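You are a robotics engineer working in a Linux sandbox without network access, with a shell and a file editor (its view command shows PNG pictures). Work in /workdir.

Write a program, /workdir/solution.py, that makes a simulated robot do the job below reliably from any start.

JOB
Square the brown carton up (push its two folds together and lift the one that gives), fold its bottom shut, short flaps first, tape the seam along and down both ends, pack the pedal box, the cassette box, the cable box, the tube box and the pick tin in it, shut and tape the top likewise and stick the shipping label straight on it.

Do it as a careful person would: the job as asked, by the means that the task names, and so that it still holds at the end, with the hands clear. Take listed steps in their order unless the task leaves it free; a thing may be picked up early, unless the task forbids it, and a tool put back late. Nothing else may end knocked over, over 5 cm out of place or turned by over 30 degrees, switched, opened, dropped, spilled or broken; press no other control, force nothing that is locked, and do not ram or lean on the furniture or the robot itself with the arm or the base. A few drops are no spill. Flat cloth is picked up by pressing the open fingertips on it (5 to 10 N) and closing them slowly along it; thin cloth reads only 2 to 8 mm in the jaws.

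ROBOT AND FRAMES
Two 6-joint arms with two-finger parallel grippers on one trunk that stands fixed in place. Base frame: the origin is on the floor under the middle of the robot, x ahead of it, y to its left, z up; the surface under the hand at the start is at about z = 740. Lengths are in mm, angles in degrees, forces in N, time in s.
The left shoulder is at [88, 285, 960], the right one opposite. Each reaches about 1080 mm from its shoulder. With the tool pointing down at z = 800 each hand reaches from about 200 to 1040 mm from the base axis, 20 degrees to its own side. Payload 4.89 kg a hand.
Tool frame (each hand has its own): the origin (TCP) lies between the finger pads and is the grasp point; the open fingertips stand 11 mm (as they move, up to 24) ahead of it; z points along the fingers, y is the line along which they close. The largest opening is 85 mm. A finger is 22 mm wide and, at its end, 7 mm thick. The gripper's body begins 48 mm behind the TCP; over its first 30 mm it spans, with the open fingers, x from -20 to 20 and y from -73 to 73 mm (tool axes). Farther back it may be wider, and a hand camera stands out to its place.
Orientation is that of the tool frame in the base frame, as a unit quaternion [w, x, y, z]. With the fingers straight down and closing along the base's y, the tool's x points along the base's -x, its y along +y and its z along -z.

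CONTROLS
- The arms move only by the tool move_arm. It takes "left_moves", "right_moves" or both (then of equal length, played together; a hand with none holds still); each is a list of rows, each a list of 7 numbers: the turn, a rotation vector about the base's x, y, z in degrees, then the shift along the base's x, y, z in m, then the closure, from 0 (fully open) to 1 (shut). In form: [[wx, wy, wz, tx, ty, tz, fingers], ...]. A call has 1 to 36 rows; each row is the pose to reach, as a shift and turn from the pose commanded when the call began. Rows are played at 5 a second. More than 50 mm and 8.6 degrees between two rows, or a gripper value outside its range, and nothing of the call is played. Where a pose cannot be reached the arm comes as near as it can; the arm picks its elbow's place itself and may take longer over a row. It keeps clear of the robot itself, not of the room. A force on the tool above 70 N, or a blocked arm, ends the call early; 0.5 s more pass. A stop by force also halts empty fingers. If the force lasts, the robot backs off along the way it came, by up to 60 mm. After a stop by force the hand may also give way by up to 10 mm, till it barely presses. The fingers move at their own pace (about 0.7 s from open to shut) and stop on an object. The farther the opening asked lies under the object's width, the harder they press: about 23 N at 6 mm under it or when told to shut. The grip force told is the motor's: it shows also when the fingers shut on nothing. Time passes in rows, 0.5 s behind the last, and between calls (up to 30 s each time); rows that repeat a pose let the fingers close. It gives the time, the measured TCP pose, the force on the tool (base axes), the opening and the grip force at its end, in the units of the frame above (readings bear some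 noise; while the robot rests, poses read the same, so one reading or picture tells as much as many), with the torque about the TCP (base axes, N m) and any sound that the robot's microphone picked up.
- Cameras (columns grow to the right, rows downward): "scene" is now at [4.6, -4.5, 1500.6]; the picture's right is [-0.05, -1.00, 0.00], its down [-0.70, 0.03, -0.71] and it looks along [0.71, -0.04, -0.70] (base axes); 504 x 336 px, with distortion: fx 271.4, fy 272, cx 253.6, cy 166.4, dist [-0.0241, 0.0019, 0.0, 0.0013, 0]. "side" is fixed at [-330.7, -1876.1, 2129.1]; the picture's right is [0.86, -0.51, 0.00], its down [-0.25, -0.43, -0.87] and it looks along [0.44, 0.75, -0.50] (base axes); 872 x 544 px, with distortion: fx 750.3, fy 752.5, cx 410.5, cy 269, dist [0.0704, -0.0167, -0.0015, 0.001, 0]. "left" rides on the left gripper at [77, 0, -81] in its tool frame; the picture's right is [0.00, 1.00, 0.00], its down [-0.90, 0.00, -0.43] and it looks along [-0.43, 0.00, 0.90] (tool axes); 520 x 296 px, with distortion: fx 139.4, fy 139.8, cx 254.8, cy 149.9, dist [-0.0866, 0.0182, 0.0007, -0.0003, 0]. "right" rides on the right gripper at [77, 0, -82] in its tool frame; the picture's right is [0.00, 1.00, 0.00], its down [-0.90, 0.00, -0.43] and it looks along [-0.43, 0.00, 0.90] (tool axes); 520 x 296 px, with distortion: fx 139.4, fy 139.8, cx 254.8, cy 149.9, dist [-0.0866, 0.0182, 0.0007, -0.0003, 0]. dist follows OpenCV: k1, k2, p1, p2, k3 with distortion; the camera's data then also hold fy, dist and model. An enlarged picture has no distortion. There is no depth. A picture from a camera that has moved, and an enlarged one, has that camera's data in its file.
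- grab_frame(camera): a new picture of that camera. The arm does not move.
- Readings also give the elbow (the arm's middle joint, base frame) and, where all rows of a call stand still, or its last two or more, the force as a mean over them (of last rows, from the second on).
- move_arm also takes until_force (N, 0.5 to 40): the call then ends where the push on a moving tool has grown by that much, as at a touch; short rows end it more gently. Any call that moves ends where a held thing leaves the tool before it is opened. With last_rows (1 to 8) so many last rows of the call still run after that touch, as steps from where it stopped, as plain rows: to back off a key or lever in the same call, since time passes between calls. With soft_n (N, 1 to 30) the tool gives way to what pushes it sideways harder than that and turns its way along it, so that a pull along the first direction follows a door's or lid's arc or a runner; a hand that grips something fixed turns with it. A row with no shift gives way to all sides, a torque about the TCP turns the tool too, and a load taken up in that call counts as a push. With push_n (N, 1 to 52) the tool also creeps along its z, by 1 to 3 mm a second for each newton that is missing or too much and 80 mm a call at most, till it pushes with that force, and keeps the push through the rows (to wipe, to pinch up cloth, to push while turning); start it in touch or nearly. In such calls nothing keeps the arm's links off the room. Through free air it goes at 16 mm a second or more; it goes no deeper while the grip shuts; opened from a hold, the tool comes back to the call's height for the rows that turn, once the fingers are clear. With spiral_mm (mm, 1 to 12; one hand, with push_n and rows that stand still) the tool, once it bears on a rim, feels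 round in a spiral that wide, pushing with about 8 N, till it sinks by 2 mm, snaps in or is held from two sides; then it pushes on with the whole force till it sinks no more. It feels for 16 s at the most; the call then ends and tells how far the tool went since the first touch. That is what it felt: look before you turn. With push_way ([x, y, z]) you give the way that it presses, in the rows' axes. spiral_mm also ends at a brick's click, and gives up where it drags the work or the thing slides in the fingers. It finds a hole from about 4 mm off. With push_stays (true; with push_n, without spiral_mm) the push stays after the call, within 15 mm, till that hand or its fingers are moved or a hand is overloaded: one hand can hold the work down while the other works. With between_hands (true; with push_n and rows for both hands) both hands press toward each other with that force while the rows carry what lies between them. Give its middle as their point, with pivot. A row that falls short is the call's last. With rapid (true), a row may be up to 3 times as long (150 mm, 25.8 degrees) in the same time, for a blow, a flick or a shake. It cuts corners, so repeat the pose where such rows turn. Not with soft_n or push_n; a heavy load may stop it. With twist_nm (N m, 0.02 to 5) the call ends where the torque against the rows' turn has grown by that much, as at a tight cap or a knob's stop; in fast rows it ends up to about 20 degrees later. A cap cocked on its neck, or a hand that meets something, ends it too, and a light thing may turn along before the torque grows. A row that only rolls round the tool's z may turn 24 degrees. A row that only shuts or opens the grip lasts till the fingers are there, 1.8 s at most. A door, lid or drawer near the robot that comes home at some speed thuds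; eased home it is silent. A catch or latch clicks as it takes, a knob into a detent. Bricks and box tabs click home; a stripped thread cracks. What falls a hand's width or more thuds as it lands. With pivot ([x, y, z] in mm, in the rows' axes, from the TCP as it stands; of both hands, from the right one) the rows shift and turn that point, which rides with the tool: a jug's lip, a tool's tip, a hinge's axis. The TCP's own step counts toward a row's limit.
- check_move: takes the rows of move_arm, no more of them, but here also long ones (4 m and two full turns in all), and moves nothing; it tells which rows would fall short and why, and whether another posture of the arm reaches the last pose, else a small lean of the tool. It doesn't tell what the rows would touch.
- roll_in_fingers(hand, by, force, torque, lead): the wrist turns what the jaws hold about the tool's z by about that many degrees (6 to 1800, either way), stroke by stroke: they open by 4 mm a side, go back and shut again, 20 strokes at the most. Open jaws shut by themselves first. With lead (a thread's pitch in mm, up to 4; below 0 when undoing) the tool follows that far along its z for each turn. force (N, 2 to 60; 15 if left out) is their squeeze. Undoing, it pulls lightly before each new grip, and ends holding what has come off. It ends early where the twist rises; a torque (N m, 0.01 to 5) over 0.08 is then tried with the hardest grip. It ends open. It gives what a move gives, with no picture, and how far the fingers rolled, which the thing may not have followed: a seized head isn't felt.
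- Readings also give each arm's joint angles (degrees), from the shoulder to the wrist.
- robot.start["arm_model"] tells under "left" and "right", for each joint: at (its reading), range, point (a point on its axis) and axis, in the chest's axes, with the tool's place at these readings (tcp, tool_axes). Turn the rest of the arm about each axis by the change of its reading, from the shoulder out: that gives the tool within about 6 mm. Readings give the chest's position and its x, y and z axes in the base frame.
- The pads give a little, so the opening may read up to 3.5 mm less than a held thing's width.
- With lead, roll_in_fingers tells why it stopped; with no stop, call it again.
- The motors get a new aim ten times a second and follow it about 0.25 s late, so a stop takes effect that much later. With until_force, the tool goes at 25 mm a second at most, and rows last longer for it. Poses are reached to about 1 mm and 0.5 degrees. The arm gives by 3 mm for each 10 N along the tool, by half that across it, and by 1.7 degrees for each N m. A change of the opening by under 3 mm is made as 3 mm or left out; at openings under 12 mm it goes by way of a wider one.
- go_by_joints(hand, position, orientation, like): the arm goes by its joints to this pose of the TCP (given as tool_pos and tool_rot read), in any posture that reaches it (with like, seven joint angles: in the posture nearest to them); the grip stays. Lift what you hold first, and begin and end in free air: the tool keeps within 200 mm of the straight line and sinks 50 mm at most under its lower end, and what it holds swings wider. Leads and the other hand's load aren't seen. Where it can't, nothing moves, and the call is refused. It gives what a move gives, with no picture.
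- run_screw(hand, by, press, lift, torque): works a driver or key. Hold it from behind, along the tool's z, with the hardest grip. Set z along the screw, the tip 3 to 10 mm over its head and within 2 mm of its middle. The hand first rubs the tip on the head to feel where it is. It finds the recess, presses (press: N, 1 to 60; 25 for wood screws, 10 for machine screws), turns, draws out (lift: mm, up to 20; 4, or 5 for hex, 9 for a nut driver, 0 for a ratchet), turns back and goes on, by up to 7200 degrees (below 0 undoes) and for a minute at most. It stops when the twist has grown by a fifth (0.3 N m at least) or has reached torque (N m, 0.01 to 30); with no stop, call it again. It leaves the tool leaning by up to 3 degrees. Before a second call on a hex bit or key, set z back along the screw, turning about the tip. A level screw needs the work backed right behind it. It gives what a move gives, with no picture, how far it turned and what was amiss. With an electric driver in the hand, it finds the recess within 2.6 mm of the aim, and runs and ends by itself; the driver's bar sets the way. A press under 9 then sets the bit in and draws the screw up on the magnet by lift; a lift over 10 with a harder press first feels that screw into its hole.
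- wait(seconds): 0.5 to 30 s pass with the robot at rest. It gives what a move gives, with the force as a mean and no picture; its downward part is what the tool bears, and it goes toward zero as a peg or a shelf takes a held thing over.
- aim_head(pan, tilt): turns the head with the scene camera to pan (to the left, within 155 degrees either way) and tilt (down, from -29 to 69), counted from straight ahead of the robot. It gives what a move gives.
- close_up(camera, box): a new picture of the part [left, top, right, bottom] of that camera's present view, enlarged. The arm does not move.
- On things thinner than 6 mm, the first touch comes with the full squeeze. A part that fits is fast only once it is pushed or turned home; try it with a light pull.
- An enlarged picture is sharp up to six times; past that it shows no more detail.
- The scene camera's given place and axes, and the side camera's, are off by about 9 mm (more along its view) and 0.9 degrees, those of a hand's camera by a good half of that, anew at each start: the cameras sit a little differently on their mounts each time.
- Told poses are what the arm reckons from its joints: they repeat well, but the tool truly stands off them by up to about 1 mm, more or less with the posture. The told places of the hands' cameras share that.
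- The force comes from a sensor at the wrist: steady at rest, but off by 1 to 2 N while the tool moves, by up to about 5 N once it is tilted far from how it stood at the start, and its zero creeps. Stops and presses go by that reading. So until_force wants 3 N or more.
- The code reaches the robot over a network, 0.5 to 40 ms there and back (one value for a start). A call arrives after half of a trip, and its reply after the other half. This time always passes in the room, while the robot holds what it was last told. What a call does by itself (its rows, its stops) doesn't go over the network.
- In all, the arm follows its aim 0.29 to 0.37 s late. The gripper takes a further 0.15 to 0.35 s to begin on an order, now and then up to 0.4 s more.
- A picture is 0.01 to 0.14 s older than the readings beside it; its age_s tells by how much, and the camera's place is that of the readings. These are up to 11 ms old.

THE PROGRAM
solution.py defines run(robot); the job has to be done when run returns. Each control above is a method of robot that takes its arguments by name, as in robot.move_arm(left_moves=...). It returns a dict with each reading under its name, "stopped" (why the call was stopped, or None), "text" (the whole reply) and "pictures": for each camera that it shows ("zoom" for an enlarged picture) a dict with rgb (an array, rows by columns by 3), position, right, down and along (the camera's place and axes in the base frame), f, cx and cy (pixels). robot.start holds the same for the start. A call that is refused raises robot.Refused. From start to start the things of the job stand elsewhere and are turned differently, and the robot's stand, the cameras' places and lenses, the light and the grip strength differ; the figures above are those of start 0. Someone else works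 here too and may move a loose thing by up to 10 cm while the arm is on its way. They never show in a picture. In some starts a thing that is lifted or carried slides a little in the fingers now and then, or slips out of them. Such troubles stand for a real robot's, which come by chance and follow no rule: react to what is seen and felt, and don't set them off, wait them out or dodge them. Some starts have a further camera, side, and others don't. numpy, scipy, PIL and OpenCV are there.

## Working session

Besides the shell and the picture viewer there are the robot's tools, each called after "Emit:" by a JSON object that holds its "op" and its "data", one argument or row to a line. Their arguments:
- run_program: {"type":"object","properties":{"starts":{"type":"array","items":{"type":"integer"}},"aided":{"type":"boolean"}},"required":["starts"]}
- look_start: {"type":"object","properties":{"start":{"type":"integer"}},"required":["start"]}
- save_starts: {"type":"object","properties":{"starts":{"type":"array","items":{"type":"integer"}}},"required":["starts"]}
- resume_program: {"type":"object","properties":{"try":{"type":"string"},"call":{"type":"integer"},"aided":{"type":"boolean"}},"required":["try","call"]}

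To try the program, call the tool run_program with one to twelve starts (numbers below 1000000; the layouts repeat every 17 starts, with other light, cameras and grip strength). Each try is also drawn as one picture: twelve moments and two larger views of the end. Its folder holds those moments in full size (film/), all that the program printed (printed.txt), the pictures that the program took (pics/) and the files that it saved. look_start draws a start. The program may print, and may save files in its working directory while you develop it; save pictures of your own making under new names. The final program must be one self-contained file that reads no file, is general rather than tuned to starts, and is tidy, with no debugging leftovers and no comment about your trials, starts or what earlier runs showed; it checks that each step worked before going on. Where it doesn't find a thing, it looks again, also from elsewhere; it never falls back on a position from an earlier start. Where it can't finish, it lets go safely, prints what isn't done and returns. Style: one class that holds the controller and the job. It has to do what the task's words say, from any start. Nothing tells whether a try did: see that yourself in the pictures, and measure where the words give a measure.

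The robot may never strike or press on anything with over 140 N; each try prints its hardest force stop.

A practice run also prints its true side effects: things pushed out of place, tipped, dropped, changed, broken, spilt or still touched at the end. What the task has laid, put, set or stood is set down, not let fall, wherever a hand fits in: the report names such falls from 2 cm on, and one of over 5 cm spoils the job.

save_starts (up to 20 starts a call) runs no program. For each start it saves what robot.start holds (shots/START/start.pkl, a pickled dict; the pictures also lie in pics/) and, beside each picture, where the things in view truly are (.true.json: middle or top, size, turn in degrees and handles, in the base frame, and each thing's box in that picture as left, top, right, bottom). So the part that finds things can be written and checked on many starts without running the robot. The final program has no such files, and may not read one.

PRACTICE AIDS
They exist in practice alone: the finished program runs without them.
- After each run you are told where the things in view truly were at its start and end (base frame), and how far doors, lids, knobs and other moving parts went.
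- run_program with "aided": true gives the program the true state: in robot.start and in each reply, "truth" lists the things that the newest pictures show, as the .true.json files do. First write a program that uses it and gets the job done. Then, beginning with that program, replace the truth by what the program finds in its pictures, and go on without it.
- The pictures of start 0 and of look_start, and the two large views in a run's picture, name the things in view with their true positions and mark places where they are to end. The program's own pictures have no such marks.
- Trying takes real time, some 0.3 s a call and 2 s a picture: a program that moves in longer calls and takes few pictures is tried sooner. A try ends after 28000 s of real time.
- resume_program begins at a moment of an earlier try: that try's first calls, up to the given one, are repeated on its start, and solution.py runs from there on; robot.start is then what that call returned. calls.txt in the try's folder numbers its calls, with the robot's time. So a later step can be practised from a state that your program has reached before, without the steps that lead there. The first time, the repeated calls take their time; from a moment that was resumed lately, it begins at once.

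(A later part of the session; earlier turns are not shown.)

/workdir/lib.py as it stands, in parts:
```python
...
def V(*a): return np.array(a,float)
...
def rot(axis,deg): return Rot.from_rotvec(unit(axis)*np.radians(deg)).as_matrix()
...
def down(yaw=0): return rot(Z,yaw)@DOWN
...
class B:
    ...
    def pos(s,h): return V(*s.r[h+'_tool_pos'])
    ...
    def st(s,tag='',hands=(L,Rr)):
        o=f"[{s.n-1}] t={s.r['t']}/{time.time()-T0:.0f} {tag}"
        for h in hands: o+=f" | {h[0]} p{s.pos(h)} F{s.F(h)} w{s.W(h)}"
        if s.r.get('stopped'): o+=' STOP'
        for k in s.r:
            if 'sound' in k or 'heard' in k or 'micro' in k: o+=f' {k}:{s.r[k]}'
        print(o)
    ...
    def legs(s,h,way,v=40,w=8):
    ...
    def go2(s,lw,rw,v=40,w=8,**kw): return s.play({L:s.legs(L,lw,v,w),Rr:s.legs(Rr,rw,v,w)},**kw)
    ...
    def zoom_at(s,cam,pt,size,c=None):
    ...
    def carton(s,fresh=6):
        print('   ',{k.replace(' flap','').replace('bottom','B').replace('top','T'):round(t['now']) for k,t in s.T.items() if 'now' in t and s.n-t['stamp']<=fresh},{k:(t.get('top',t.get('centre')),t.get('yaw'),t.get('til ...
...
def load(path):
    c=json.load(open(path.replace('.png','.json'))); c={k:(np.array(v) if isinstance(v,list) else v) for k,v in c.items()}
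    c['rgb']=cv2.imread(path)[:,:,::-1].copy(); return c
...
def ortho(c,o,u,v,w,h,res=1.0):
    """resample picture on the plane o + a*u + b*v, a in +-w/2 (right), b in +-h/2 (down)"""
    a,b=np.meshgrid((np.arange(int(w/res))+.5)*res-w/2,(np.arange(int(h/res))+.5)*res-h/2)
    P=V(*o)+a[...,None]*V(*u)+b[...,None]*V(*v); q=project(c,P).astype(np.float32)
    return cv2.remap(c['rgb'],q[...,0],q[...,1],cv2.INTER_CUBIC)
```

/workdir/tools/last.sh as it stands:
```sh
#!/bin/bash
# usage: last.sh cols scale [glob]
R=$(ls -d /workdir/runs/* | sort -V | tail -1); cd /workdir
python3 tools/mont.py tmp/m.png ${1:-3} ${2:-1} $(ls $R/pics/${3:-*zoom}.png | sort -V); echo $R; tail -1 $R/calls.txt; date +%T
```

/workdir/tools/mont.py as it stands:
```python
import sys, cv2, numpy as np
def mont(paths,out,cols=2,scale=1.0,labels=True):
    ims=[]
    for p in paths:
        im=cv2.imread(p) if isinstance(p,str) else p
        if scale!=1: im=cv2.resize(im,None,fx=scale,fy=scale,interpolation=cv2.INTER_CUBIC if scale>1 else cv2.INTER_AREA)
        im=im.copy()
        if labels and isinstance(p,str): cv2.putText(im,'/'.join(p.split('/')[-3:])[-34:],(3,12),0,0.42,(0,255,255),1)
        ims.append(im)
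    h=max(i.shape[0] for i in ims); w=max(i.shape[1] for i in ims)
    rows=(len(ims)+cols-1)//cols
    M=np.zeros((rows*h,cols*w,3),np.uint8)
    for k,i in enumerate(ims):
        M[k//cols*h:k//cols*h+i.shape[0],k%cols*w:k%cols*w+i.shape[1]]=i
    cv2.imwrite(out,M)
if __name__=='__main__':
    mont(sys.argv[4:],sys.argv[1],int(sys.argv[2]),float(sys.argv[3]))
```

Emit:
{"op": "resume_program", "data": {
  "try": "007_start0",
  "call": 26,
  "aided": true
}}

```text
start 0: the program ran to its end; ended at 51 s after 10 calls; force stops 0; side effects: wj carton back is still touched; picture: runs/008_start0/film.png
truly, at the start (base frame, mm): pedal box middle [830.0, 388.0, 764.0], turned -84.0 degrees; brown carton inside top [718.0, 59.0, 818.0], turned -93.0 degrees; cassette box middle [740.0, 383.0, 780.0], turned -89.0 degrees; cable box middle [645.0, 387.0, 759.0], turned -83.0 degrees; tube box middle [807.0, 275.0, 762.0], turned 1.0 degrees; pick tin middle [667.0, 273.0, 755.0], turned 7.0 degrees; shipping label middle [735.0, -451.0, 815.0], turned -74.0 degrees; brown carton right bottom flap middle [670.0, -124.0, 744.0], turned to -0.0 degrees (shut 90.0, open 0.0); brown carton back bottom flap middle [667.0, -89.0, 751.0], turned to 0.0 degrees (shut 90.0, open 0.0); red tape gun middle [756.0, -267.0, 769.0], turned -5.0 degrees; brown carton back wall middle [756.0, -93.0, 751.0], turned to 178.0 degrees (shut 90.0, open 0.0); white order tray middle [738.0, 343.0, 746.0], turned -87.0 degrees; brown carton back top flap middle [845.0, -97.0, 751.0], turned to 0.0 degrees (shut 90.0, open 0.0); brown carton front bottom flap middle [674.0, 61.0, 742.0], turned to 0.0 degrees (shut 90.0, open 0.0); label feeder middle [738.0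, -451.0, 777.0], turned -74.0 degrees; brown carton left bottom flap middle [680.0, 96.0, 748.0], turned to 0.0 degrees (shut 90.0, open 0.0)
truly, at the end (base frame, mm): brown carton middle [705.0, -72.0, 742.0], turned -95.0 degrees; pedal box middle [831.0, 391.0, 764.0], turned -84.0 degrees; brown carton inside top [660.0, -68.0, 818.0], turned -95.0 degrees; cassette box middle [741.0, 386.0, 780.0], turned -89.0 degrees; cable box middle [646.0, 390.0, 759.0], turned -83.0 degrees; tube box middle [807.0, 277.0, 762.0], turned 1.0 degrees; pick tin middle [668.0, 276.0, 755.0], turned 7.0 degrees; shipping label middle [735.0, -451.0, 815.0], turned -74.0 degrees; brown carton back wall middle [711.0, 0.0, 877.0], turned to 61.4 degrees (shut 90.0, open 0.0); brown carton back bottom flap middle [623.0, 8.0, 877.0], turned to 0.0 degrees (shut 90.0, open 0.0); brown carton back top flap middle [800.0, -8.0, 877.0], turned to 0.0 degrees (shut 90.0, open 0.0); brown carton right wall middle [698.0, -147.0, 810.0], turned to 118.6 degrees (shut 90.0, open 0.0); brown carton left wall middle [718.0, 75.0, 809.0], turned to 118.6 degrees (shut 90.0, open 0.0); white order tray middle [738.0, 346.0, 746.0], turned -87.0 degrees; brown carton right bottom flap middle [613.0, -140.0, 810.0], turned to 0.0 degrees (shut 90.0, open 0.0); brown carton right top flap middle [783.0, -155.0, 810.0], turned to 0.0 degrees (shut 90.0, open 0.0)
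truly, parts that move: brown carton right bottom flap turns from 90 (shut) to 0 (open) degrees: -0 at the start, -0 to -0 on the way, 0 at the end; brown carton back bottom flap turns from 90 (shut) to 0 (open) degrees: 0 at the start, 0 to 0 on the way, 0 at the end; brown carton back wall turns from 90 (shut) to 0 (open) degrees: 178 at the start, 58.5 to 178 on the way, 61.4 at the end; brown carton back top flap turns from 90 (shut) to 0 (open) degrees: 0 at the start, 0 to 0 on the way, 0 at the end; brown carton front bottom flap turns from 90 (shut) to 0 (open) degrees: 0 at the start, 0 to 0.1 on the way, 0.1 at the end; brown carton left bottom flap turns from 90 (shut) to 0 (open) degrees: 0 at the start, 0 to 0 on the way, 0 at the end; brown carton left wall turns from 90 (shut) to 0 (open) degrees: 2 at the start, 2 to 121.5 on the way, 118.6 at the end; brown carton left top flap turns from 90 (shut) to 0 (open) degrees: 0 at the start, 0 to 0 on the way, 0 at the end
[1] t=34.8/14  | l p[729.2 207.9 765.9] F[ 0.6 11.7 -0.6] w0.0 | r p[ 696.2 -171.4  817.5] F[ -0.8 -11.9   2. ] w0.0
22.0
[2] t=36.4/18 a40 | l p[729.6 208.6 765.6] F[ 1.1 13.3 -1.6] w0.0 | r p[ 698.3 -150.2  854. ] F[ -0.3 -13.4   6.6] w0.0
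38.3
[3] t=38.3/22 a60 | l p[729.8 210.2 767. ] F[ 0.7 17.5  1. ] w0.0 | r p[ 702.1 -109.5  890.6] F[ -2.  -12.7  15.3] w0.0
59.5
[4] t=39.8/25 a75 | l p[729.7 211.5 766.5] F[ 2.1 23.5 -0.8] w0.0 | r p[705.1 -76.1 905.1] F[ -3.5 -19.4  16.1] w0.0
74.3
[5] t=41.2/30 a90 | l p[729.2 204.6 765.2] F[ 0.7  2.7 -0.6] w0.0 | r p[707.5 -32.  902.9] F[ 0.3 -2.6  2.7] w0.0
119.2
[7] t=42.9/35 rel | l p[728.4 203.9 766.3] F[ 0.7 -0.3  0.1] w0.0 | r p[704.2 -69.  916.2] F[-2.6  7.  29.5] w0.0
103.7
103.7
[9] t=48.5/48 100 | l p[728.9 204.4 765.3] F[ 0.7  2.  -1.6] w0.0 | r p[709.7  -5.9 899. ] F[-0.2 -2.6  3.2] w0.0
121.5
[10] t=50.5/53 rel | l p[728.9 203.7 765.9] F[ 0.3 -0.3  0.3] w0.0 | r p[703.7 -71.9 902.6] F[-0.1  2.5  5.5] w0.0
118.6
    {'left wall': 119, 'left B': 0, 'left T': 0, 'back wall': 61, 'right B': 0, 'back B': 0, 'back T': 0, 'right wall': 119, 'right T': 0} {'brown carton': ([705.0, -72.0, 742.0], -95.0, 0), 'inside': ([660.0, -68.0, 818.0], -95.0, None)}
```

```bash
cd /workdir; tools/last.sh 2 1
```

```text
/workdir/runs/008_start0
36 50.5 s move_arm
02:57:57
```

View /workdir/tmp/m.png

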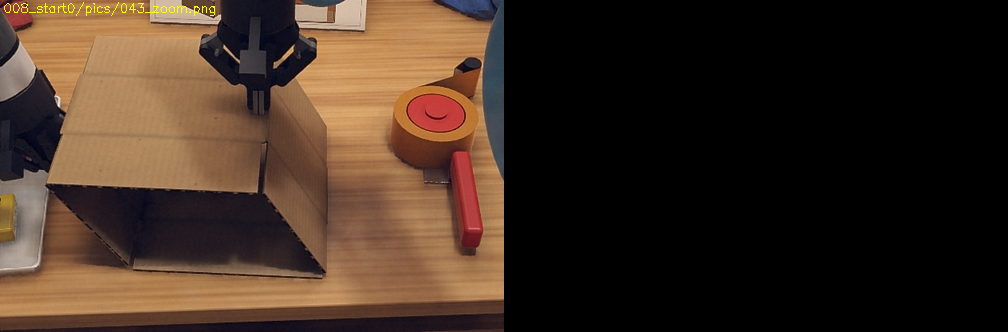

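```bash
cd /workdir
python3 - <<'E'
from lib import *
from tools.mont import mont
import glob
ims=[]
for s in range(17):
    c=load(f'shots/{s}/pics/000_scene.png')
    im=ortho(c,[780,0,745],-Y,-X,1400,800,3.0)[:,:,::-1].copy()
    for y in range(-600,601,200): cv2.line(im,(int(233-y/3),0),(int(233-y/3),266),(0,255,0) if y==0 else (90,90,90),1)
    for x in range(400,1200,200): cv2.line(im,(0,int(133-(x-780)/3)),(466,int(133-(x-780)/3)),(0,255,0) if x==800 else (90,90,90),1)
    cv2.putText(im,str(s),(5,20),0,0.7,(0,255,255),2); ims.append(im)
mont(ims,'tmp/m.png',4)
E
```

```text
(no output)
```

View /workdir/tmp/m.png

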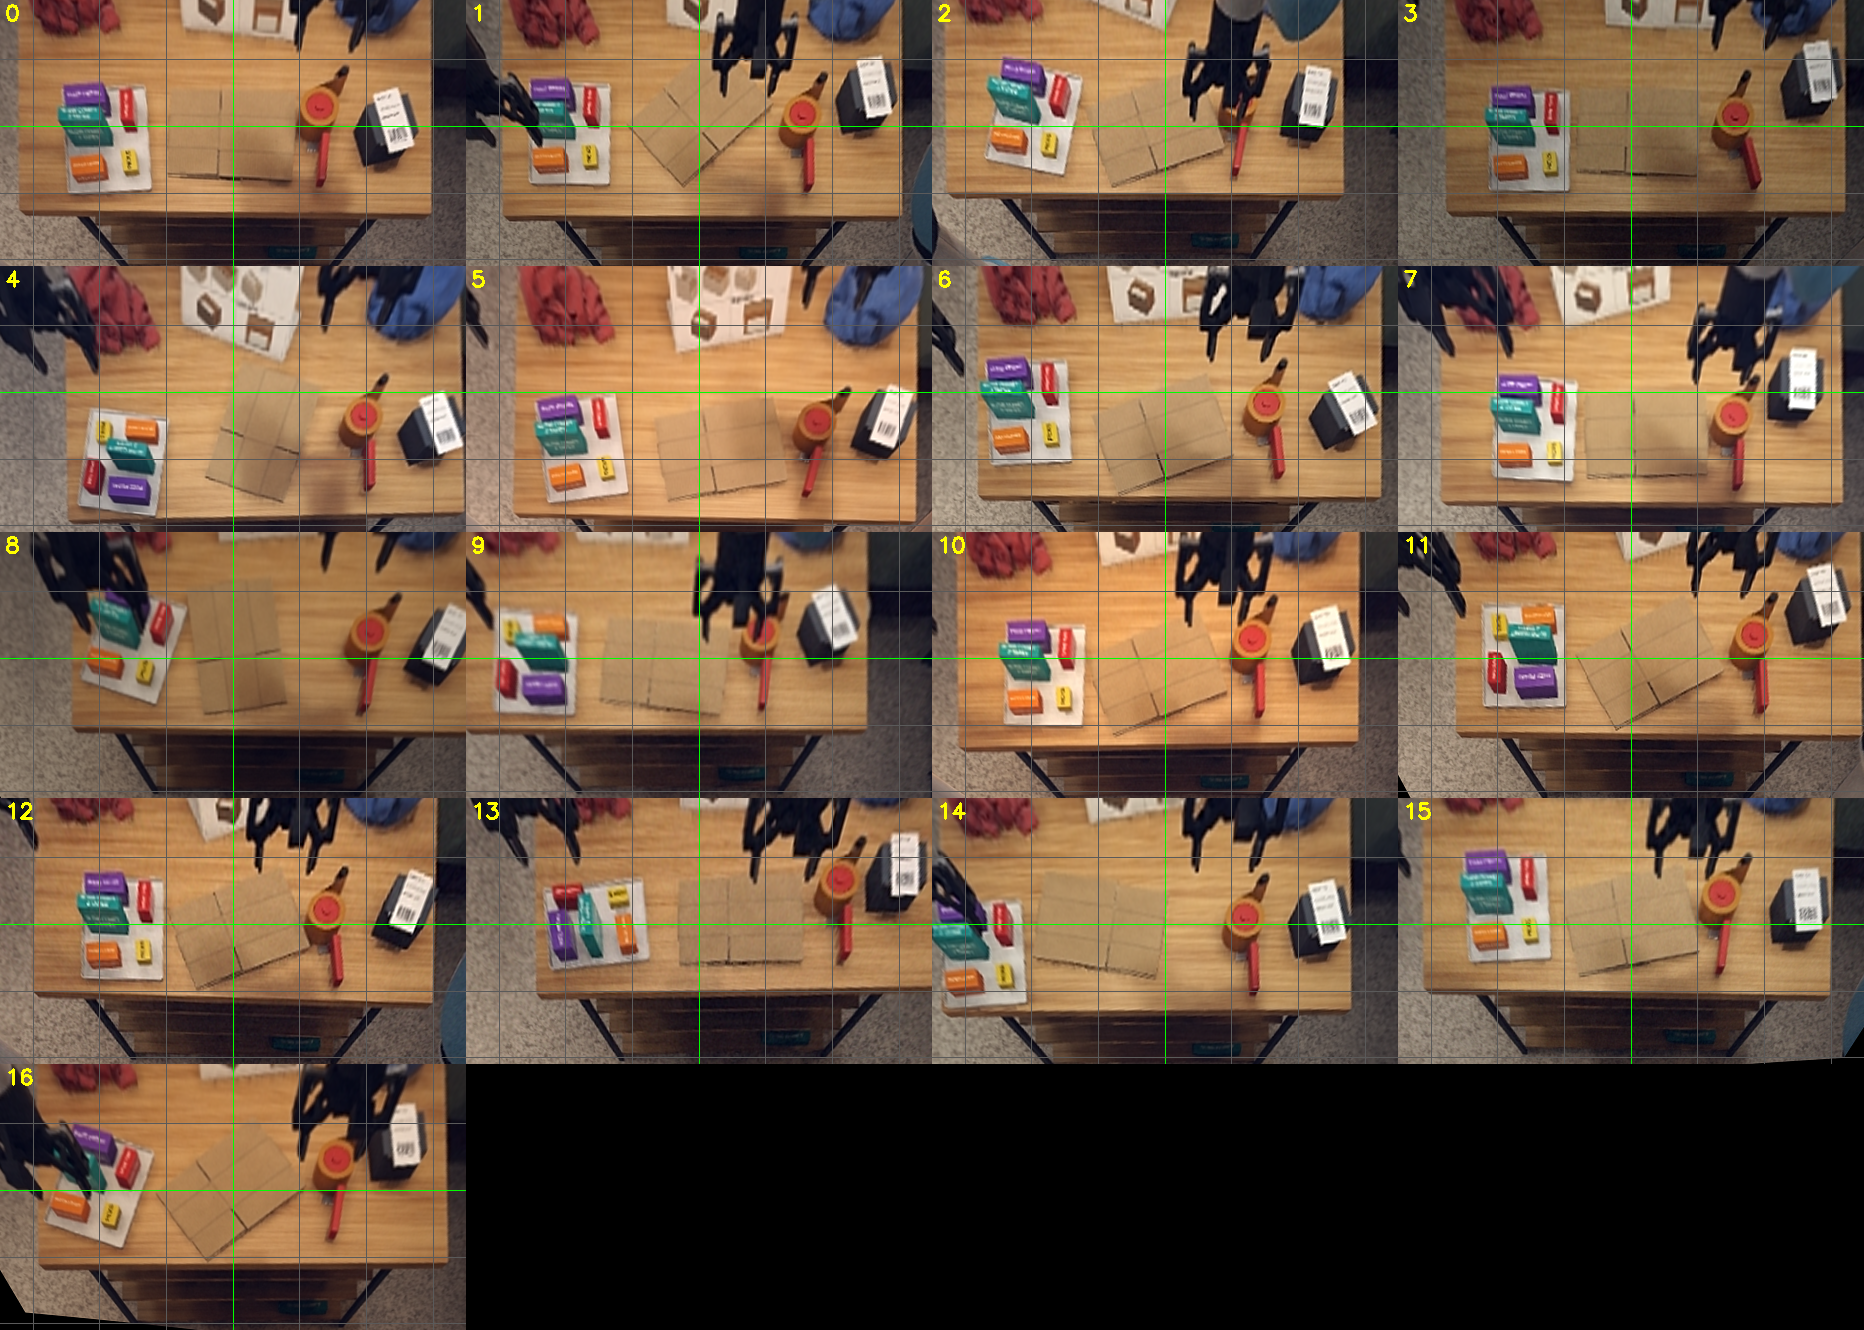

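```bash
cd /workdir
cat > stages.py <<'E'
from lib import *
TZ=740.
def tip(w): y=37-(85.4-w)/2; return 11+np.sqrt(57.5**2-y*y)-44
def G(w): return 1-w/85
def sind(a): return np.sin(np.radians(a))
def cosd(a): return np.cos(np.radians(a))
def flat_pose(b):
    t=b.T['inside']; R=rot(Z,t['yaw']+90); return V(*t['top'][:2],0)+R@V(45,-75,0),t['yaw']+90
def wall(b):
    for k in sorted(('left wall','right wall','back wall'),key=lambda k:-b.T.get(k,{'stamp':-1})['stamp']):
        return b.T[k]['now'] if k!='back wall' else 180-b.T[k]['now']
def drag(b,c2,yaw2):
    c,yaw=flat_pose(b); e=rot(Z,yaw)@Y; e2=rot(Z,yaw2)@Y
    b.go2([(c+e*110+Z*800,down(0),1)],[(c-e*110+Z*800,down(0),1)])
    b.go2([(c+e*110+Z*772.5,)],[(c-e*110+Z*774,)],v=10); b.st('press')
    b.go2([(c2+e2*110+Z*772.5,down(yaw2-yaw))],[(c2-e2*110+Z*774,down(yaw2-yaw))],v=15); b.st('dragged')
    b.go2([(b.p[L]+Z*60,)],[(b.p[Rr]+Z*60,)]); print(flat_pose(b))
def square(b):
    c,yaw=flat_pose(b); e=rot(Z,yaw)@Y; w=50; z=TZ+tip(w)+1.5
    RL,RR=down(yaw-90),down(yaw+90)
    b.go2([(c+e*208+Z*840,RL,G(w)),(c+e*208+Z*z,)],[(c-e*208+Z*840,RR,G(w)),(c-e*208+Z*z,)],w=20 if 0 else 8)
    b.go2([(c+e*192+Z*z,)],[(c-e*192+Z*z,)],v=4); b.st('sq')
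    half=np.linalg.norm(b.pos(L)-b.pos(Rr))/2; print('half',half)
    A=c+e*half+Z*z; C=c-e*half+Z*z
    def at(a,d): return [(A-e*d,)],[(C+e*(150*(1-cosd(a))+d)+Z*(150*sind(a)),)]
    for a,d in [(6,9),(14,12),(20,10),(30,4),(45,3),(64,3)]:
        b.go2(*at(a,d),v=8); b.st(f'a{a} wall {wall(b)} dist {np.linalg.norm(b.pos(L)-b.pos(Rr)):.1f}')
    b.go2([(b.p[L]+e*15,),(b.p[L]+e*60+Z*120,)],[(b.p[Rr]-e*25,),(b.p[Rr]-e*60+Z*30,)]); b.st(f'wall {wall(b)}'); b.carton()
    return c+e*(half-11-112)+Z*(TZ+77),yaw
def hold_pose(h,c,yaw,pitch,gap,tilt=30,w=85):
    """pitch: 0 = fingers down, -90 = fingers forward; gap = distance of the fingertip edges from the middle"""
    s=1 if h==L else -1
    Rw=rot(Z,yaw)@rot(Y,pitch); R=Rw@rot(X,-s*tilt)@down(-90*s)
    return c+Rw@Y*s*gap+R@V(11,0,-tip(w)),R,G(w)
def turn(b,c,yaw,c2,yaw2,p0=-60,p1=30,lift=75,pre=25,squeeze=4):
    def both(*a): return [hold_pose(L,*a)],[hold_pose(Rr,*a)]
    l,r=both(c,yaw,p0,112+pre)
    b.go2([(l[0][0]+Z*110,l[0][1],0)]+l,[(r[0][0]+Z*110,r[0][1],0)]+r); b.st('pre')
    b.go2(*both(c,yaw,p0,112-squeeze),v=6); b.st(f'held wall {wall(b)}')
    top=max(c[2],c2[2])+lift*0+0
    l,r=both(c+Z*lift,yaw,p0,112-squeeze)
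    for k in range(1,13):
        f=k/12; cc=c+(c2-c)*f; cc[2]=c[2]+lift+(c2[2]+30-c[2]-lift)*f
        a=both(cc,yaw+(yaw2-yaw)*f,p0+(p1-p0)*f,112-squeeze); l+=a[0]; r+=a[1]
    b.go2(l,r,v=25); b.st('turned'); b.carton()
    b.go2(*both(c2-Z*6,yaw2,p1,112-squeeze),v=5,until_force=3); b.st('down')
    cc=c2+Z*(b.pos(L)[2]-hold_pose(L,c2,yaw2,p1,112)[0][2]); print('set at',cc)
    b.go2(*both(cc,yaw2,p1,112+30),v=8); b.st('rel'); b.carton()
E
cat > solution.py <<'E'
import sys; sys.path.insert(0,'/workdir')
from stages import *
def run(robot):
    b=B(robot); b.cams=pickle.load(open('/workdir/shots/0/start.pkl','rb'))['pictures']
    drag(b,V(660,-5,0),0)
    c,yaw=square(b); print(c,yaw)
    b.zoom_at('scene',c,600)
    turn(b,c,yaw,V(700,0,TZ+127),0,pre=65)
    b.zoom_at('scene',V(700,0,860),600)
    b.zoom_at('side',V(700,0,860),700)
E
```

```text
(no output)
```

Emit:
{"op": "run_program", "data": {
  "starts": [0],
  "aided": true
}}

```text
start 0: the program ran to its end; ended at 36 s after 21 calls; force stops 1, the hardest at 76 N; side effects: none; picture: runs/009_start0/film.png
truly, at the start (base frame, mm): pedal box middle [830.0, 388.0, 764.0], turned -84.0 degrees; brown carton inside top [718.0, 59.0, 818.0], turned -93.0 degrees; cassette box middle [740.0, 383.0, 780.0], turned -89.0 degrees; cable box middle [645.0, 387.0, 759.0], turned -83.0 degrees; tube box middle [807.0, 275.0, 762.0], turned 1.0 degrees; pick tin middle [667.0, 273.0, 755.0], turned 7.0 degrees; shipping label middle [735.0, -451.0, 815.0], turned -74.0 degrees; brown carton right bottom flap middle [670.0, -124.0, 744.0], turned to -0.0 degrees (shut 90.0, open 0.0); brown carton back bottom flap middle [667.0, -89.0, 751.0], turned to 0.0 degrees (shut 90.0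, open 0.0); red tape gun middle [756.0, -267.0, 769.0], turned -5.0 degrees; brown carton back wall middle [756.0, -93.0, 751.0], turned to 178.0 degrees (shut 90.0, open 0.0); white order tray middle [738.0, 343.0, 746.0], turned -87.0 degrees; brown carton back top flap middle [845.0, -97.0, 751.0], turned to 0.0 degrees (shut 90.0, open 0.0); brown carton front bottom flap middle [674.0, 61.0, 742.0], turned to 0.0 degrees (shut 90.0, open 0.0); label feeder middle [738.0, -451.0, 777.0], turned -74.0 degrees; brown carton left bottom flap middle [680.0, 96.0, 748.0], turned to 0.0 degrees (shut 90.0, open 0.0)
truly, at the end (base frame, mm): pedal box middle [835.0, 400.0, 764.0], turned -87.0 degrees; brown carton inside top [627.0, 86.0, 819.0], turned -89.0 degrees; cassette box middle [745.0, 399.0, 780.0], turned -92.0 degrees; cable box middle [650.0, 408.0, 759.0], turned -85.0 degrees; tube box middle [806.0, 288.0, 762.0], turned -2.0 degrees; pick tin middle [666.0, 294.0, 755.0], turned 4.0 degrees; shipping label middle [735.0, -451.0, 815.0], turned -74.0 degrees; brown carton left wall middle [671.0, 122.0, 748.0], turned to 2.0 degrees (shut 90.0, open 0.0); brown carton left top flap middle [756.0, 123.0, 748.0], turned to 0.1 degrees (shut 90.0, open 0.0); brown carton right wall middle [675.0, -99.0, 744.0], turned to 2.0 degrees (shut 90.0, open 0.0); brown carton right top flap middle [760.0, -97.0, 744.0], turned to -0.0 degrees (shut 90.0, open 0.0); brown carton back wall middle [674.0, -63.0, 751.0], turned to 178.0 degrees (shut 90.0, open 0.0); brown carton front top flap middle [761.0, 88.0, 742.0], turned to -0.0 degrees (shut 90.0, open 0.0); brown carton back top flap middle [763.0, -62.0, 751.0], turned to 0.4 degrees (shut 90.0, open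 0.0); red tape gun middle [756.0, -267.0, 769.0], turned -5.0 degrees; brown carton left bottom flap middle [586.0, 120.0, 748.0], turned to 0.1 degrees (shut 90.0, open 0.0)
truly, parts that move: brown carton right bottom flap turns from 90 (shut) to 0 (open) degrees: -0 at the start, -0 to -0 on the way, -0 at the end; brown carton back bottom flap turns from 90 (shut) to 0 (open) degrees: 0 at the start, 0 to 0.4 on the way, 0.4 at the end; brown carton back wall turns from 90 (shut) to 0 (open) degrees: 178 at the start, 178 to 178 on the way, 178 at the end; brown carton back top flap turns from 90 (shut) to 0 (open) degrees: 0 at the start, 0 to 0.4 on the way, 0.4 at the end; brown carton front bottom flap turns from 90 (shut) to 0 (open) degrees: 0 at the start, 0 to 0.1 on the way, -0 at the end; brown carton left bottom flap turns from 90 (shut) to 0 (open) degrees: 0 at the start, 0 to 0.1 on the way, 0.1 at the end; brown carton left wall turns from 90 (shut) to 0 (open) degrees: 2 at the start, 2 to 2 on the way, 2 at the end; brown carton left top flap turns from 90 (shut) to 0 (open) degrees: 0 at the start, 0 to 0.1 on the way, 0.1 at the end
 762.5] F[  0.5 -10.4   0.8] w50.4
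half 195.37964325896388
[7] t=13.7/23 a6 wall 2.0 dist 390.1 | l p[668.1 189.8 763.1] F[-0.8 25.5  2. ] w49.9 | r p[ 675.5 -200.   777.7] F[  0.6 -26.7   0.3] w50.4
[8] t=14.9/26 a14 wall 2.0 dist 389.2 | l p[668.7 190.2 763. ] F[-0.7 36.   1.9] w49.9 | r p[ 676.  -197.1  800.2] F[  1.  -38.3   3.1] w50.4
[9] t=16.0/28 a20 wall 2.0 dist 389.1 | l p[668.7 191.4 763.1] F[-1.1 33.2  2. ] w49.9 | r p[ 675.9 -194.1  815.3] F[  0.8 -36.3   4.4] w50.4
[10] t=17.4/31 a30 wall 2.0 dist 389.2 | l p[668.7 195.7 762.8] F[-1.5 25.9  0.6] w49.9 | r p[ 676.2 -185.7  839.9] F[  0.8 -27.4   5.2] w50.4
[11] t=19.1/37 a45 wall 2.0 dist 388.6 | l p[669.  201.3 762.7] F[-1.7 40.7  1. ] w49.9 | r p[ 676.6 -170.5  875.4] F[  1.2 -47.8  14.7] w50.9
  !! stopped in row 5 (right hand): the force on the tool passed its limit at 76 N (the readings are from after the stop); the commanded pose is now the measured one []
[12] t=20.6/40 a64 wall 2.0 dist 388.1 | l p[669.2 206.9 763. ] F[-0.7  3.1  1.9] w49.9 | r p[ 678.2 -158.9  892.2] F[-0.4 -3.1  0.7] w48.8 STOP
[13] t=22.2/43 wall 2.0 | l p[668.  266.2 882.1] F[ 0.2 -0.1  0. ] w49.9 | r p[ 679.3 -218.1  922.7] F[ 0.2  0.5 -0.2] w48.3
    {'right B': 0, 'back B': 0, 'back wall': 178, 'back T': 0, 'front B': 0, 'left B': 0, 'left wall': 2, 'left T': 0} {'inside': ([627.0, 86.0, 819.0], -89.0, None)}
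[670.   67.2 817. ] 1.0
[15] t=25.3/46 pre | l p[663.3 258.3 818.4] F[ 1.8 -2.8 -1.1] w84.8 | r p[ 670.3 -124.4  819.6] F[-0.4 -0.2  0.3] w85.1
[16] t=28.4/51 held wall 2.0 | l p[664.4 189.  817.8] F[ 2.1 -1.9 -0.4] w84.8 | r p[668.9 -55.  819.6] F[-0.3 -0.7  0.2] w85.1
[17] t=32.0/55 turned | l p[702.1 121.6 899.9] F[ 1.5 -0.5  0.7] w84.8 | r p[ 702.3 -122.6  901.2] F[ 1.4 -1.7  1.4] w85.1
    {'right B': 0, 'back B': 0, 'back wall': 178, 'back T': 0, 'front B': 0, 'left B': 0, 'left wall': 2, 'left T': 0, 'front T': 0} {'inside': ([627.0, 86.0, 819.0], -89.0, None), 'brown carton': ([672.0, 86.0, 742.0], -89.0, 0)}
[18] t=34.3/59 down | l p[702.7 121.7 863.4] F[ 1.1 -1.3  1.2] w84.8 | r p[ 702.2 -122.7  864.9] F[ 1.2 -1.7  1.8] w85.1
set at [700.    0.  859.8]
[19] t=36.0/61 rel | l p[702.1 155.7 862.8] F[ 1.3 -1.5  1.4] w84.8 | r p[ 701.9 -155.9  863.4] F[ 1.5 -1.3  1.5] w85.1
    {'right B': 0, 'back B': 0, 'back wall': 178, 'back T': 0, 'front B': 0, 'left B': 0, 'left wall': 2, 'left T': 0, 'front T': 0} {'inside': ([627.0, 86.0, 819.0], -89.0, None), 'brown carton': ([672.0, 86.0, 742.0], -89.0, 0)}
```

```bash
cd /workdir; tools/last.sh 3 0.8; head -12 runs/009*/printed.txt
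```

```text
/workdir/runs/009_start0
21 36.0 s close_up
03:04:49
[2] t=4.2/5 press | l p[764.8  91.5 774.2] F[-0.2  0.   2.7] w0.0 | r p[ 753.4 -127.6  776.4] F[-0.7 -0.1  5.1] w0.0
[3] t=6.4/11 dragged | l p[660.3 104.9 773.8] F[ 2.6 -1.6  4.3] w0.0 | r p[ 661.  -114.9  776.5] F[ 1.8 -0.4  6.3] w0.0
(array([671.3,  -5.2,   0. ]), 1.0)
[6] t=12.4/20 sq | l p[668.1 190.2 762.8] F[-0.8  9.9  0.6] w49.9 | r p[ 674.9 -200.5  762.5] F[  0.5 -10.4   0.8] w50.4
half 195.37964325896388
[7] t=13.7/23 a6 wall 2.0 dist 390.1 | l p[668.1 189.8 763.1] F[-0.8 25.5  2. ] w49.9 | r p[ 675.5 -200.   777.7] F[  0.6 -26.7   0.3] w50.4
[8] t=14.9/26 a14 wall 2.0 dist 389.2 | l p[668.7 190.2 763. ] F[-0.7 36.   1.9] w49.9 | r p[ 676.  -197.1  800.2] F[  1.  -38.3   3.1] w50.4
[9] t=16.0/28 a20 wall 2.0 dist 389.1 | l p[668.7 191.4 763.1] F[-1.1 33.2  2. ] w49.9 | r p[ 675.9 -194.1  815.3] F[  0.8 -36.3   4.4] w50.4
[10] t=17.4/31 a30 wall 2.0 dist 389.2 | l p[668.7 195.7 762.8] F[-1.5 25.9  0.6] w49.9 | r p[ 676.2 -185.7  839.9] F[  0.8 -27.4   5.2] w50.4
[11] t=19.1/37 a45 wall 2.0 dist 388.6 | l p[669.  201.3 762.7] F[-1.7 40.7  1. ] w49.9 | r p[ 676.6 -170.5  875.4] F[  1.2 -47.8  14.7] w50.9
  !! stopped in row 5 (right hand): the force on the tool passed its limit at 76 N (the readings are from after the stop); the commanded pose is now the measured one []
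[12] t=20.6/40 a64 wall 2.0 dist 388.1 | l p[669.2 206.9 763. ] F[-0.7  3.1  1.9] w49.9 | r p[ 678.2 -158.9  892.2] F[-0.4 -3.1  0.7] w48.8 STOP
```

View /workdir/tmp/m.png

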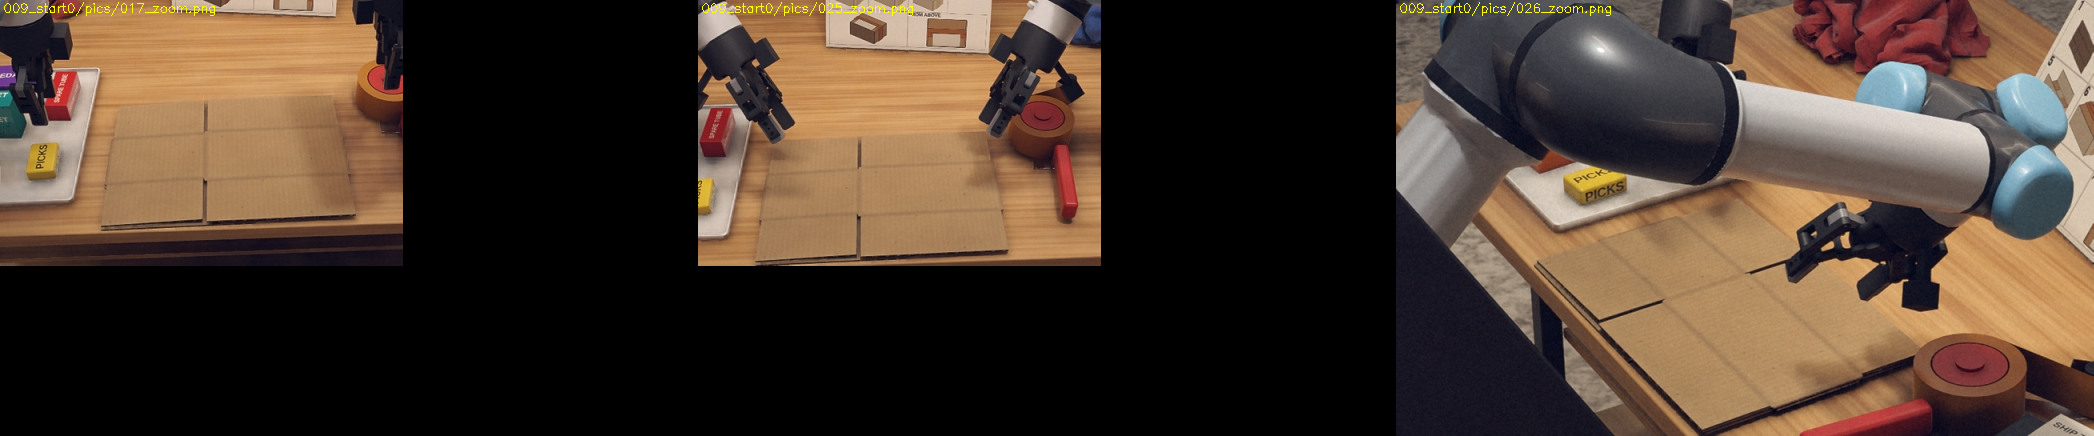

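```bash
cd /workdir
python3 - <<'E'
s=open('stages.py').read()
i=s.index('def square(b)'); j=s.index('def hold_pose')
s=s[:i]+'''def square(b,dzl=0,dzr=0,test=False):
    c,yaw=flat_pose(b); e=rot(Z,yaw)@Y; t=15
    RL,RR=rot(Z,yaw)@rot(X,-t)@DOWN,rot(Z,yaw)@rot(X,t)@DOWN
    out=24*sind(t)+7*cosd(t); z=TZ+24*cosd(t)+7*sind(t); half=184+out
    b.go2([(c+e*(half+10)+Z*810,RL,1),(c+e*(half+10)+Z*(z+4),)],[(c-e*(half+10)+Z*810,RR,1),(c-e*(half+10)+Z*(z+4),)])
    zz={}
    for h in (L,Rr):
        b.go(h,(b.p[h]-Z*10,),v=2,until_force=3); zz[h]=b.pos(h)[2]
    print('table',zz,z)
    zl,zr=zz[L]+0.5+dzl,zz[Rr]+5.6+dzr
    b.go2([(c+e*(half+10)+Z*zl,),(c+e*(half-2)+Z*zl,)],[(c-e*(half+10)+Z*zr,),(c-e*(half-2)+Z*zr,)],v=4); b.st('sq')
    A=c+e*half+Z*zl; C=c-e*half+Z*zr
    def at(a,d): return [(A-e*d,)],[(C+e*(148*(1-cosd(a))+d)+Z*(148*(sind(a)-sind(2))),)]
    for a,d in ([(8,3),(14,3),(14,5),(14,7),(14,10),(14,13)] if test else [(8,4),(16,7),(26,4),(45,2.5),(64,2.5)]):
        b.go2(*at(a,d),v=8); print(f'a{a} d{d} wall {wall(b)} dist {np.linalg.norm(b.pos(L)-b.pos(Rr)):.1f}',b.F(L),b.F(Rr))
        if test and wall(b)>6:
            return
        if a==26 and wall(b)<15: raise SystemExit
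    if test: return
    b.go2([(b.p[L]+e*10,),(b.p[L]+e*40+Z*120,)],[(b.p[Rr]-e*25,),(b.p[Rr]-e*60+Z*30,)]); b.st(f'wall {wall(b)}'); b.carton()
    return c+e*(184-110)+Z*(TZ+78),yaw
'''+s[j:]
s=s.replace('112','114')
open('stages.py','w').write(s)
E
cat > solution.py <<'E'
import sys; sys.path.insert(0,'/workdir')
from stages import *
def run(robot):
    b=B(robot); b.cams=pickle.load(open('/workdir/shots/0/start.pkl','rb'))['pictures']
    for dl,dr in [(0,0),(0,2),(0,-2),(1.5,0)]:
        print('---',dl,dr)
        square(b,dl,dr,True)
        c,yaw=flat_pose(b)
        b.go2([(b.p[L]+Y*20,),(b.p[L]+Y*20+Z*60,)],[(b.p[Rr]-Y*20,),(b.p[Rr]-Y*20+Z*60,)]); print('released',wall(b))
        b.go(Rr,(c+Z*850-Y*30,DOWN),(c+Z*775-Y*30,),(c+Z*830-Y*30,),v=20); print('flattened',wall(b))
E
```

```text
(no output)
```

Emit:
{"op": "resume_program", "data": {
  "try": "009_start0",
  "call": 4,
  "aided": true
}}

```text
start 0: the program ran to its end; ended at 71 s after 42 calls; force stops 0; side effects: none; picture: runs/010_start0/film.png
truly, at the start (base frame, mm): pedal box middle [830.0, 388.0, 764.0], turned -84.0 degrees; brown carton inside top [718.0, 59.0, 818.0], turned -93.0 degrees; cassette box middle [740.0, 383.0, 780.0], turned -89.0 degrees; cable box middle [645.0, 387.0, 759.0], turned -83.0 degrees; tube box middle [807.0, 275.0, 762.0], turned 1.0 degrees; pick tin middle [667.0, 273.0, 755.0], turned 7.0 degrees; shipping label middle [735.0, -451.0, 815.0], turned -74.0 degrees; brown carton right bottom flap middle [670.0, -124.0, 744.0], turned to -0.0 degrees (shut 90.0, open 0.0); brown carton back bottom flap middle [667.0, -89.0, 751.0], turned to 0.0 degrees (shut 90.0, open 0.0); red tape gun middle [756.0, -267.0, 769.0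], turned -5.0 degrees; brown carton back wall middle [756.0, -93.0, 751.0], turned to 178.0 degrees (shut 90.0, open 0.0); white order tray middle [738.0, 343.0, 746.0], turned -87.0 degrees; brown carton back top flap middle [845.0, -97.0, 751.0], turned to 0.0 degrees (shut 90.0, open 0.0); brown carton front bottom flap middle [674.0, 61.0, 742.0], turned to 0.0 degrees (shut 90.0, open 0.0); label feeder middle [738.0, -451.0, 777.0], turned -74.0 degrees; brown carton left bottom flap middle [680.0, 96.0, 748.0], turned to 0.0 degrees (shut 90.0, open 0.0)
truly, at the end (base frame, mm): pedal box middle [830.0, 388.0, 764.0], turned -84.0 degrees; brown carton inside top [625.0, 73.0, 818.0], turned -89.0 degrees; cassette box middle [740.0, 383.0, 780.0], turned -89.0 degrees; cable box middle [645.0, 387.0, 759.0], turned -83.0 degrees; tube box middle [807.0, 275.0, 762.0], turned 1.0 degrees; pick tin middle [667.0, 273.0, 755.0], turned 7.0 degrees; shipping label middle [735.0, -451.0, 815.0], turned -74.0 degrees; brown carton back wall middle [672.0, -77.0, 751.0], turned to 178.0 degrees (shut 90.0, open 0.0); brown carton left wall middle [669.0, 108.0, 748.0], turned to 2.0 degrees (shut 90.0, open 0.0); brown carton back top flap middle [760.0, -76.0, 751.0], turned to 0.2 degrees (shut 90.0, open 0.0); brown carton back bottom flap middle [583.0, -78.0, 751.0], turned to 0.2 degrees (shut 90.0, open 0.0); brown carton right bottom flap middle [587.0, -113.0, 744.0], turned to -0.1 degrees (shut 90.0, open 0.0); brown carton left bottom flap middle [584.0, 107.0, 748.0], turned to 0.1 degrees (shut 90.0, open 0.0); brown carton left top flap middle [754.0, 109.0, 748.0], turned to 0.1 degrees (shut 90.0, open 0.0); brown carton front top flap middle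 [758.0, 74.0, 742.0], turned to 0.2 degrees (shut 90.0, open 0.0); brown carton front bottom flap middle [581.0, 72.0, 742.0], turned to 0.1 degrees (shut 90.0, open 0.0)
truly, parts that move: brown carton right bottom flap turns from 90 (shut) to 0 (open) degrees: -0 at the start, -0.1 to -0 on the way, -0.1 at the end; brown carton back bottom flap turns from 90 (shut) to 0 (open) degrees: 0 at the start, 0 to 0.2 on the way, 0.2 at the end; brown carton back wall turns from 90 (shut) to 0 (open) degrees: 178 at the start, 165.4 to 178 on the way, 178 at the end; brown carton back top flap turns from 90 (shut) to 0 (open) degrees: 0 at the start, 0 to 0.2 on the way, 0.2 at the end; brown carton front bottom flap turns from 90 (shut) to 0 (open) degrees: 0 at the start, 0 to 0.1 on the way, 0.1 at the end; brown carton left bottom flap turns from 90 (shut) to 0 (open) degrees: 0 at the start, 0 to 0.1 on the way, 0.1 at the end; brown carton left wall turns from 90 (shut) to 0 (open) degrees: 2 at the start, 2 to 14.7 on the way, 2 at the end; brown carton left top flap turns from 90 (shut) to 0 (open) degrees: 0 at the start, 0 to 0.1 on the way, 0.1 at the end
--- 0 0
table {'left': np.float64(764.1), 'right': np.float64(764.2)} 764.9939531466553
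[4] t=13.7/20 sq | l p[668.  190.7 764.3] F[0.4 1.5 0.3] w0.0 | r p[ 674.7 -200.7  769.6] F[ 0.7 -3.9  0.5] w0.0
a8 d3 wall 2.0 dist 390.5 [0.4 5.3 0.2] [ 0.7 -6.6 -0.5]
a14 d3 wall 2.0 dist 390.2 [-0.1  7.1  0.2] [ 0.2 -8.7  0.5]
a14 d5 wall 2.3 dist 389.8 [-0.1 10.7  0.1] [  0.4 -11.6   0.6]
a14 d7 wall 14.0 dist 386.8 [ 0.2 13.3  0.1] [  0.5 -14.    1.6]
released 2.0
flattened 2.0
--- 0 2
table {'left': np.float64(764.3), 'right': np.float64(764.3)} 764.9939531466553
[14] t=29.4/45 sq | l p[667.9 191.3 764.5] F[0.2 1.7 0.6] w0.0 | r p[ 674.6 -199.7  771.9] F[ 0.  -3.9  0.5] w0.0
a8 d3 wall 2.0 dist 390.4 [0.3 5.  0.4] [ 0.7 -6.3 -0.6]
a14 d3 wall 2.0 dist 389.8 [-0.2  6.5  0.1] [ 0.5 -8.2  0.3]
a14 d5 wall 2.0 dist 388.9 [ 0.1 10.8  0.1] [  0.6 -11.6   0.4]
a14 d7 wall 2.0 dist 388.2 [-0.3 15.6  0.6] [  0.7 -15.7   1. ]
a14 d10 wall 2.1 dist 386.6 [-2.  20.4  0.8] [  0.7 -21.4   1.8]
a14 d13 wall 14.7 dist 383.4 [-0.8 26.   2.4] [  1.  -25.5   4.4]
released 2.0
flattened 2.0
--- 0 -2
table {'left': np.float64(764.2), 'right': np.float64(764.2)} 764.9939531466553
[26] t=46.5/69 sq | l p[667.9 192.9 764.3] F[0.1 2.1 0.5] w0.0 | r p[ 674.9 -198.5  767.9] F[ 0.5 -3.9  0.8] w0.0
a8 d3 wall 2.0 dist 390.3 [0.2 5.  0.7] [ 0.2 -6.1 -0.4]
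a14 d3 wall 2.0 dist 389.9 [0.3 6.  0.1] [ 0.3 -7.8 -0.1]
a14 d5 wall 3.1 dist 389.8 [ 0.  11.6 -0.2] [  0.2 -12.9   0.8]
a14 d7 wall 14.1 dist 387.0 [ 0.5 13.6 -1.1] [  0.  -14.    1.6]
released 2.0
flattened 2.0
--- 1.5 0
table {'left': np.float64(764.2), 'right': np.float64(764.1)} 764.9939531466553
[36] t=62.1/92 sq | l p[668.  192.5 766.3] F[0.4 3.2 0.1] w0.0 | r p[ 674.6 -199.   769.6] F[ 0.2 -4.5  0.8] w0.0
a8 d3 wall 2.0 dist 390.6 [ 0.4  6.7 -0.8] [ 0.1 -7.5 -0.2]
a14 d3 wall 2.0 dist 390.0 [ 0.   8.2 -0.7] [ 0.4 -8.9  0.2]
a14 d5 wall 2.0 dist 389.1 [ 0.1 11.7 -0.2] [  0.8 -12.7   0.9]
a14 d7 wall 14.2 dist 386.6 [ 0.2 13.4  0.1] [  0.8 -14.3   1.3]
released 2.0
flattened 2.0
```

```bash
cd /workdir; head -12 runs/010*/printed.txt
```

```text
--- 0 0
table {'left': np.float64(764.1), 'right': np.float64(764.2)} 764.9939531466553
[4] t=13.7/20 sq | l p[668.  190.7 764.3] F[0.4 1.5 0.3] w0.0 | r p[ 674.7 -200.7  769.6] F[ 0.7 -3.9  0.5] w0.0
a8 d3 wall 2.0 dist 390.5 [0.4 5.3 0.2] [ 0.7 -6.6 -0.5]
a14 d3 wall 2.0 dist 390.2 [-0.1  7.1  0.2] [ 0.2 -8.7  0.5]
a14 d5 wall 2.3 dist 389.8 [-0.1 10.7  0.1] [  0.4 -11.6   0.6]
a14 d7 wall 14.0 dist 386.8 [ 0.2 13.3  0.1] [  0.5 -14.    1.6]
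released 2.0
flattened 2.0
--- 0 2
table {'left': np.float64(764.3), 'right': np.float64(764.3)} 764.9939531466553
[14] t=29.4/45 sq | l p[667.9 191.3 764.5] F[0.2 1.7 0.6] w0.0 | r p[ 674.6 -199.7  771.9] F[ 0.  -3.9  0.5] w0.0
```

```bash
cd /workdir
python3 - <<'E'
s=open('stages.py').read()
i=s.index('def square(b'); j=s.index('def hold_pose')
s=s[:i]+'''def poke(h,yaw,edge,t):
    """pose that puts the inner corner of the shut fingertips at edge"""
    s=1 if h==L else -1; R=rot(Z,yaw)@rot(X,-s*t)@DOWN
    return edge-R@V(0,-7*s,24),R,1
def square(b,end=90):
    c,yaw=flat_pose(b); e=rot(Z,yaw)@Y
    def both(A,C,tl=15,tr=15): return [poke(L,yaw,A,tl)],[poke(Rr,yaw,C,tr)]
    l,r=both(c+e*194+Z*800,c-e*194+Z*800); l2,r2=both(c+e*194+Z*748,c-e*194+Z*748)
    b.go2(l+l2,r+r2)
    A=c+e*184+Z*(TZ+4); C=c-e*184+Z*(TZ+7.5)
    b.go2(*both(A+e*10,C-e*10)); b.go2(*both(A-e*2,C+e*2),v=4); b.st('sq')
    def at(a,d):
        shift=-e*74*(1-cosd(a)); tl=15+25*np.clip((a-45)/40,0,1)
        return both(A+shift-e*d+Z*(14*(sind(tl)-sind(15))),C+shift+e*(148*(1-cosd(a))+d)+Z*(148*(sind(a)-sind(2))),tl)
    for seq in [[(8,4),(16,8),(26,4)],[(35,2),(45,1.5),(55,1),(65,0)],[(75,0),(end,0)]]:
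        l,r=[],[]
        for a,d in seq: x=at(a,d); l+=b.legs(L,x[0])[-1:]; r+=x[1]
        for a,d in seq: b.go2(*at(a,d),v=8); print(f'a{a} d{d} wall {wall(b)} dist {np.linalg.norm(b.pos(L)-b.pos(Rr)):.1f}',b.F(L),b.F(Rr))
    b.go2([(b.p[L]+e*15,)],[(b.p[Rr]-e*25+Z*10,)],v=8); b.st(f'released wall {wall(b)}'); b.carton()
    b.go2([(b.p[L]+e*30+Z*100,)],[(b.p[Rr]-e*40+Z*20,)]); b.st(f'wall {wall(b)}'); b.carton()
    return c+Z*(TZ+78),yaw
'''+s[j:]
open('stages.py','w').write(s)
E
cat > solution.py <<'E'
import sys; sys.path.insert(0,'/workdir')
from stages import *
def run(robot):
    b=B(robot); b.cams=pickle.load(open('/workdir/shots/0/start.pkl','rb'))['pictures']
    c,yaw=square(b)
    b.zoom_at('scene',c,600)
    if wall(b)<60: return
    turn(b,c,yaw,V(700,0,TZ+127),0,pre=30)
    b.zoom_at('scene',V(700,0,860),600)
E
```

```text
(no output)
```

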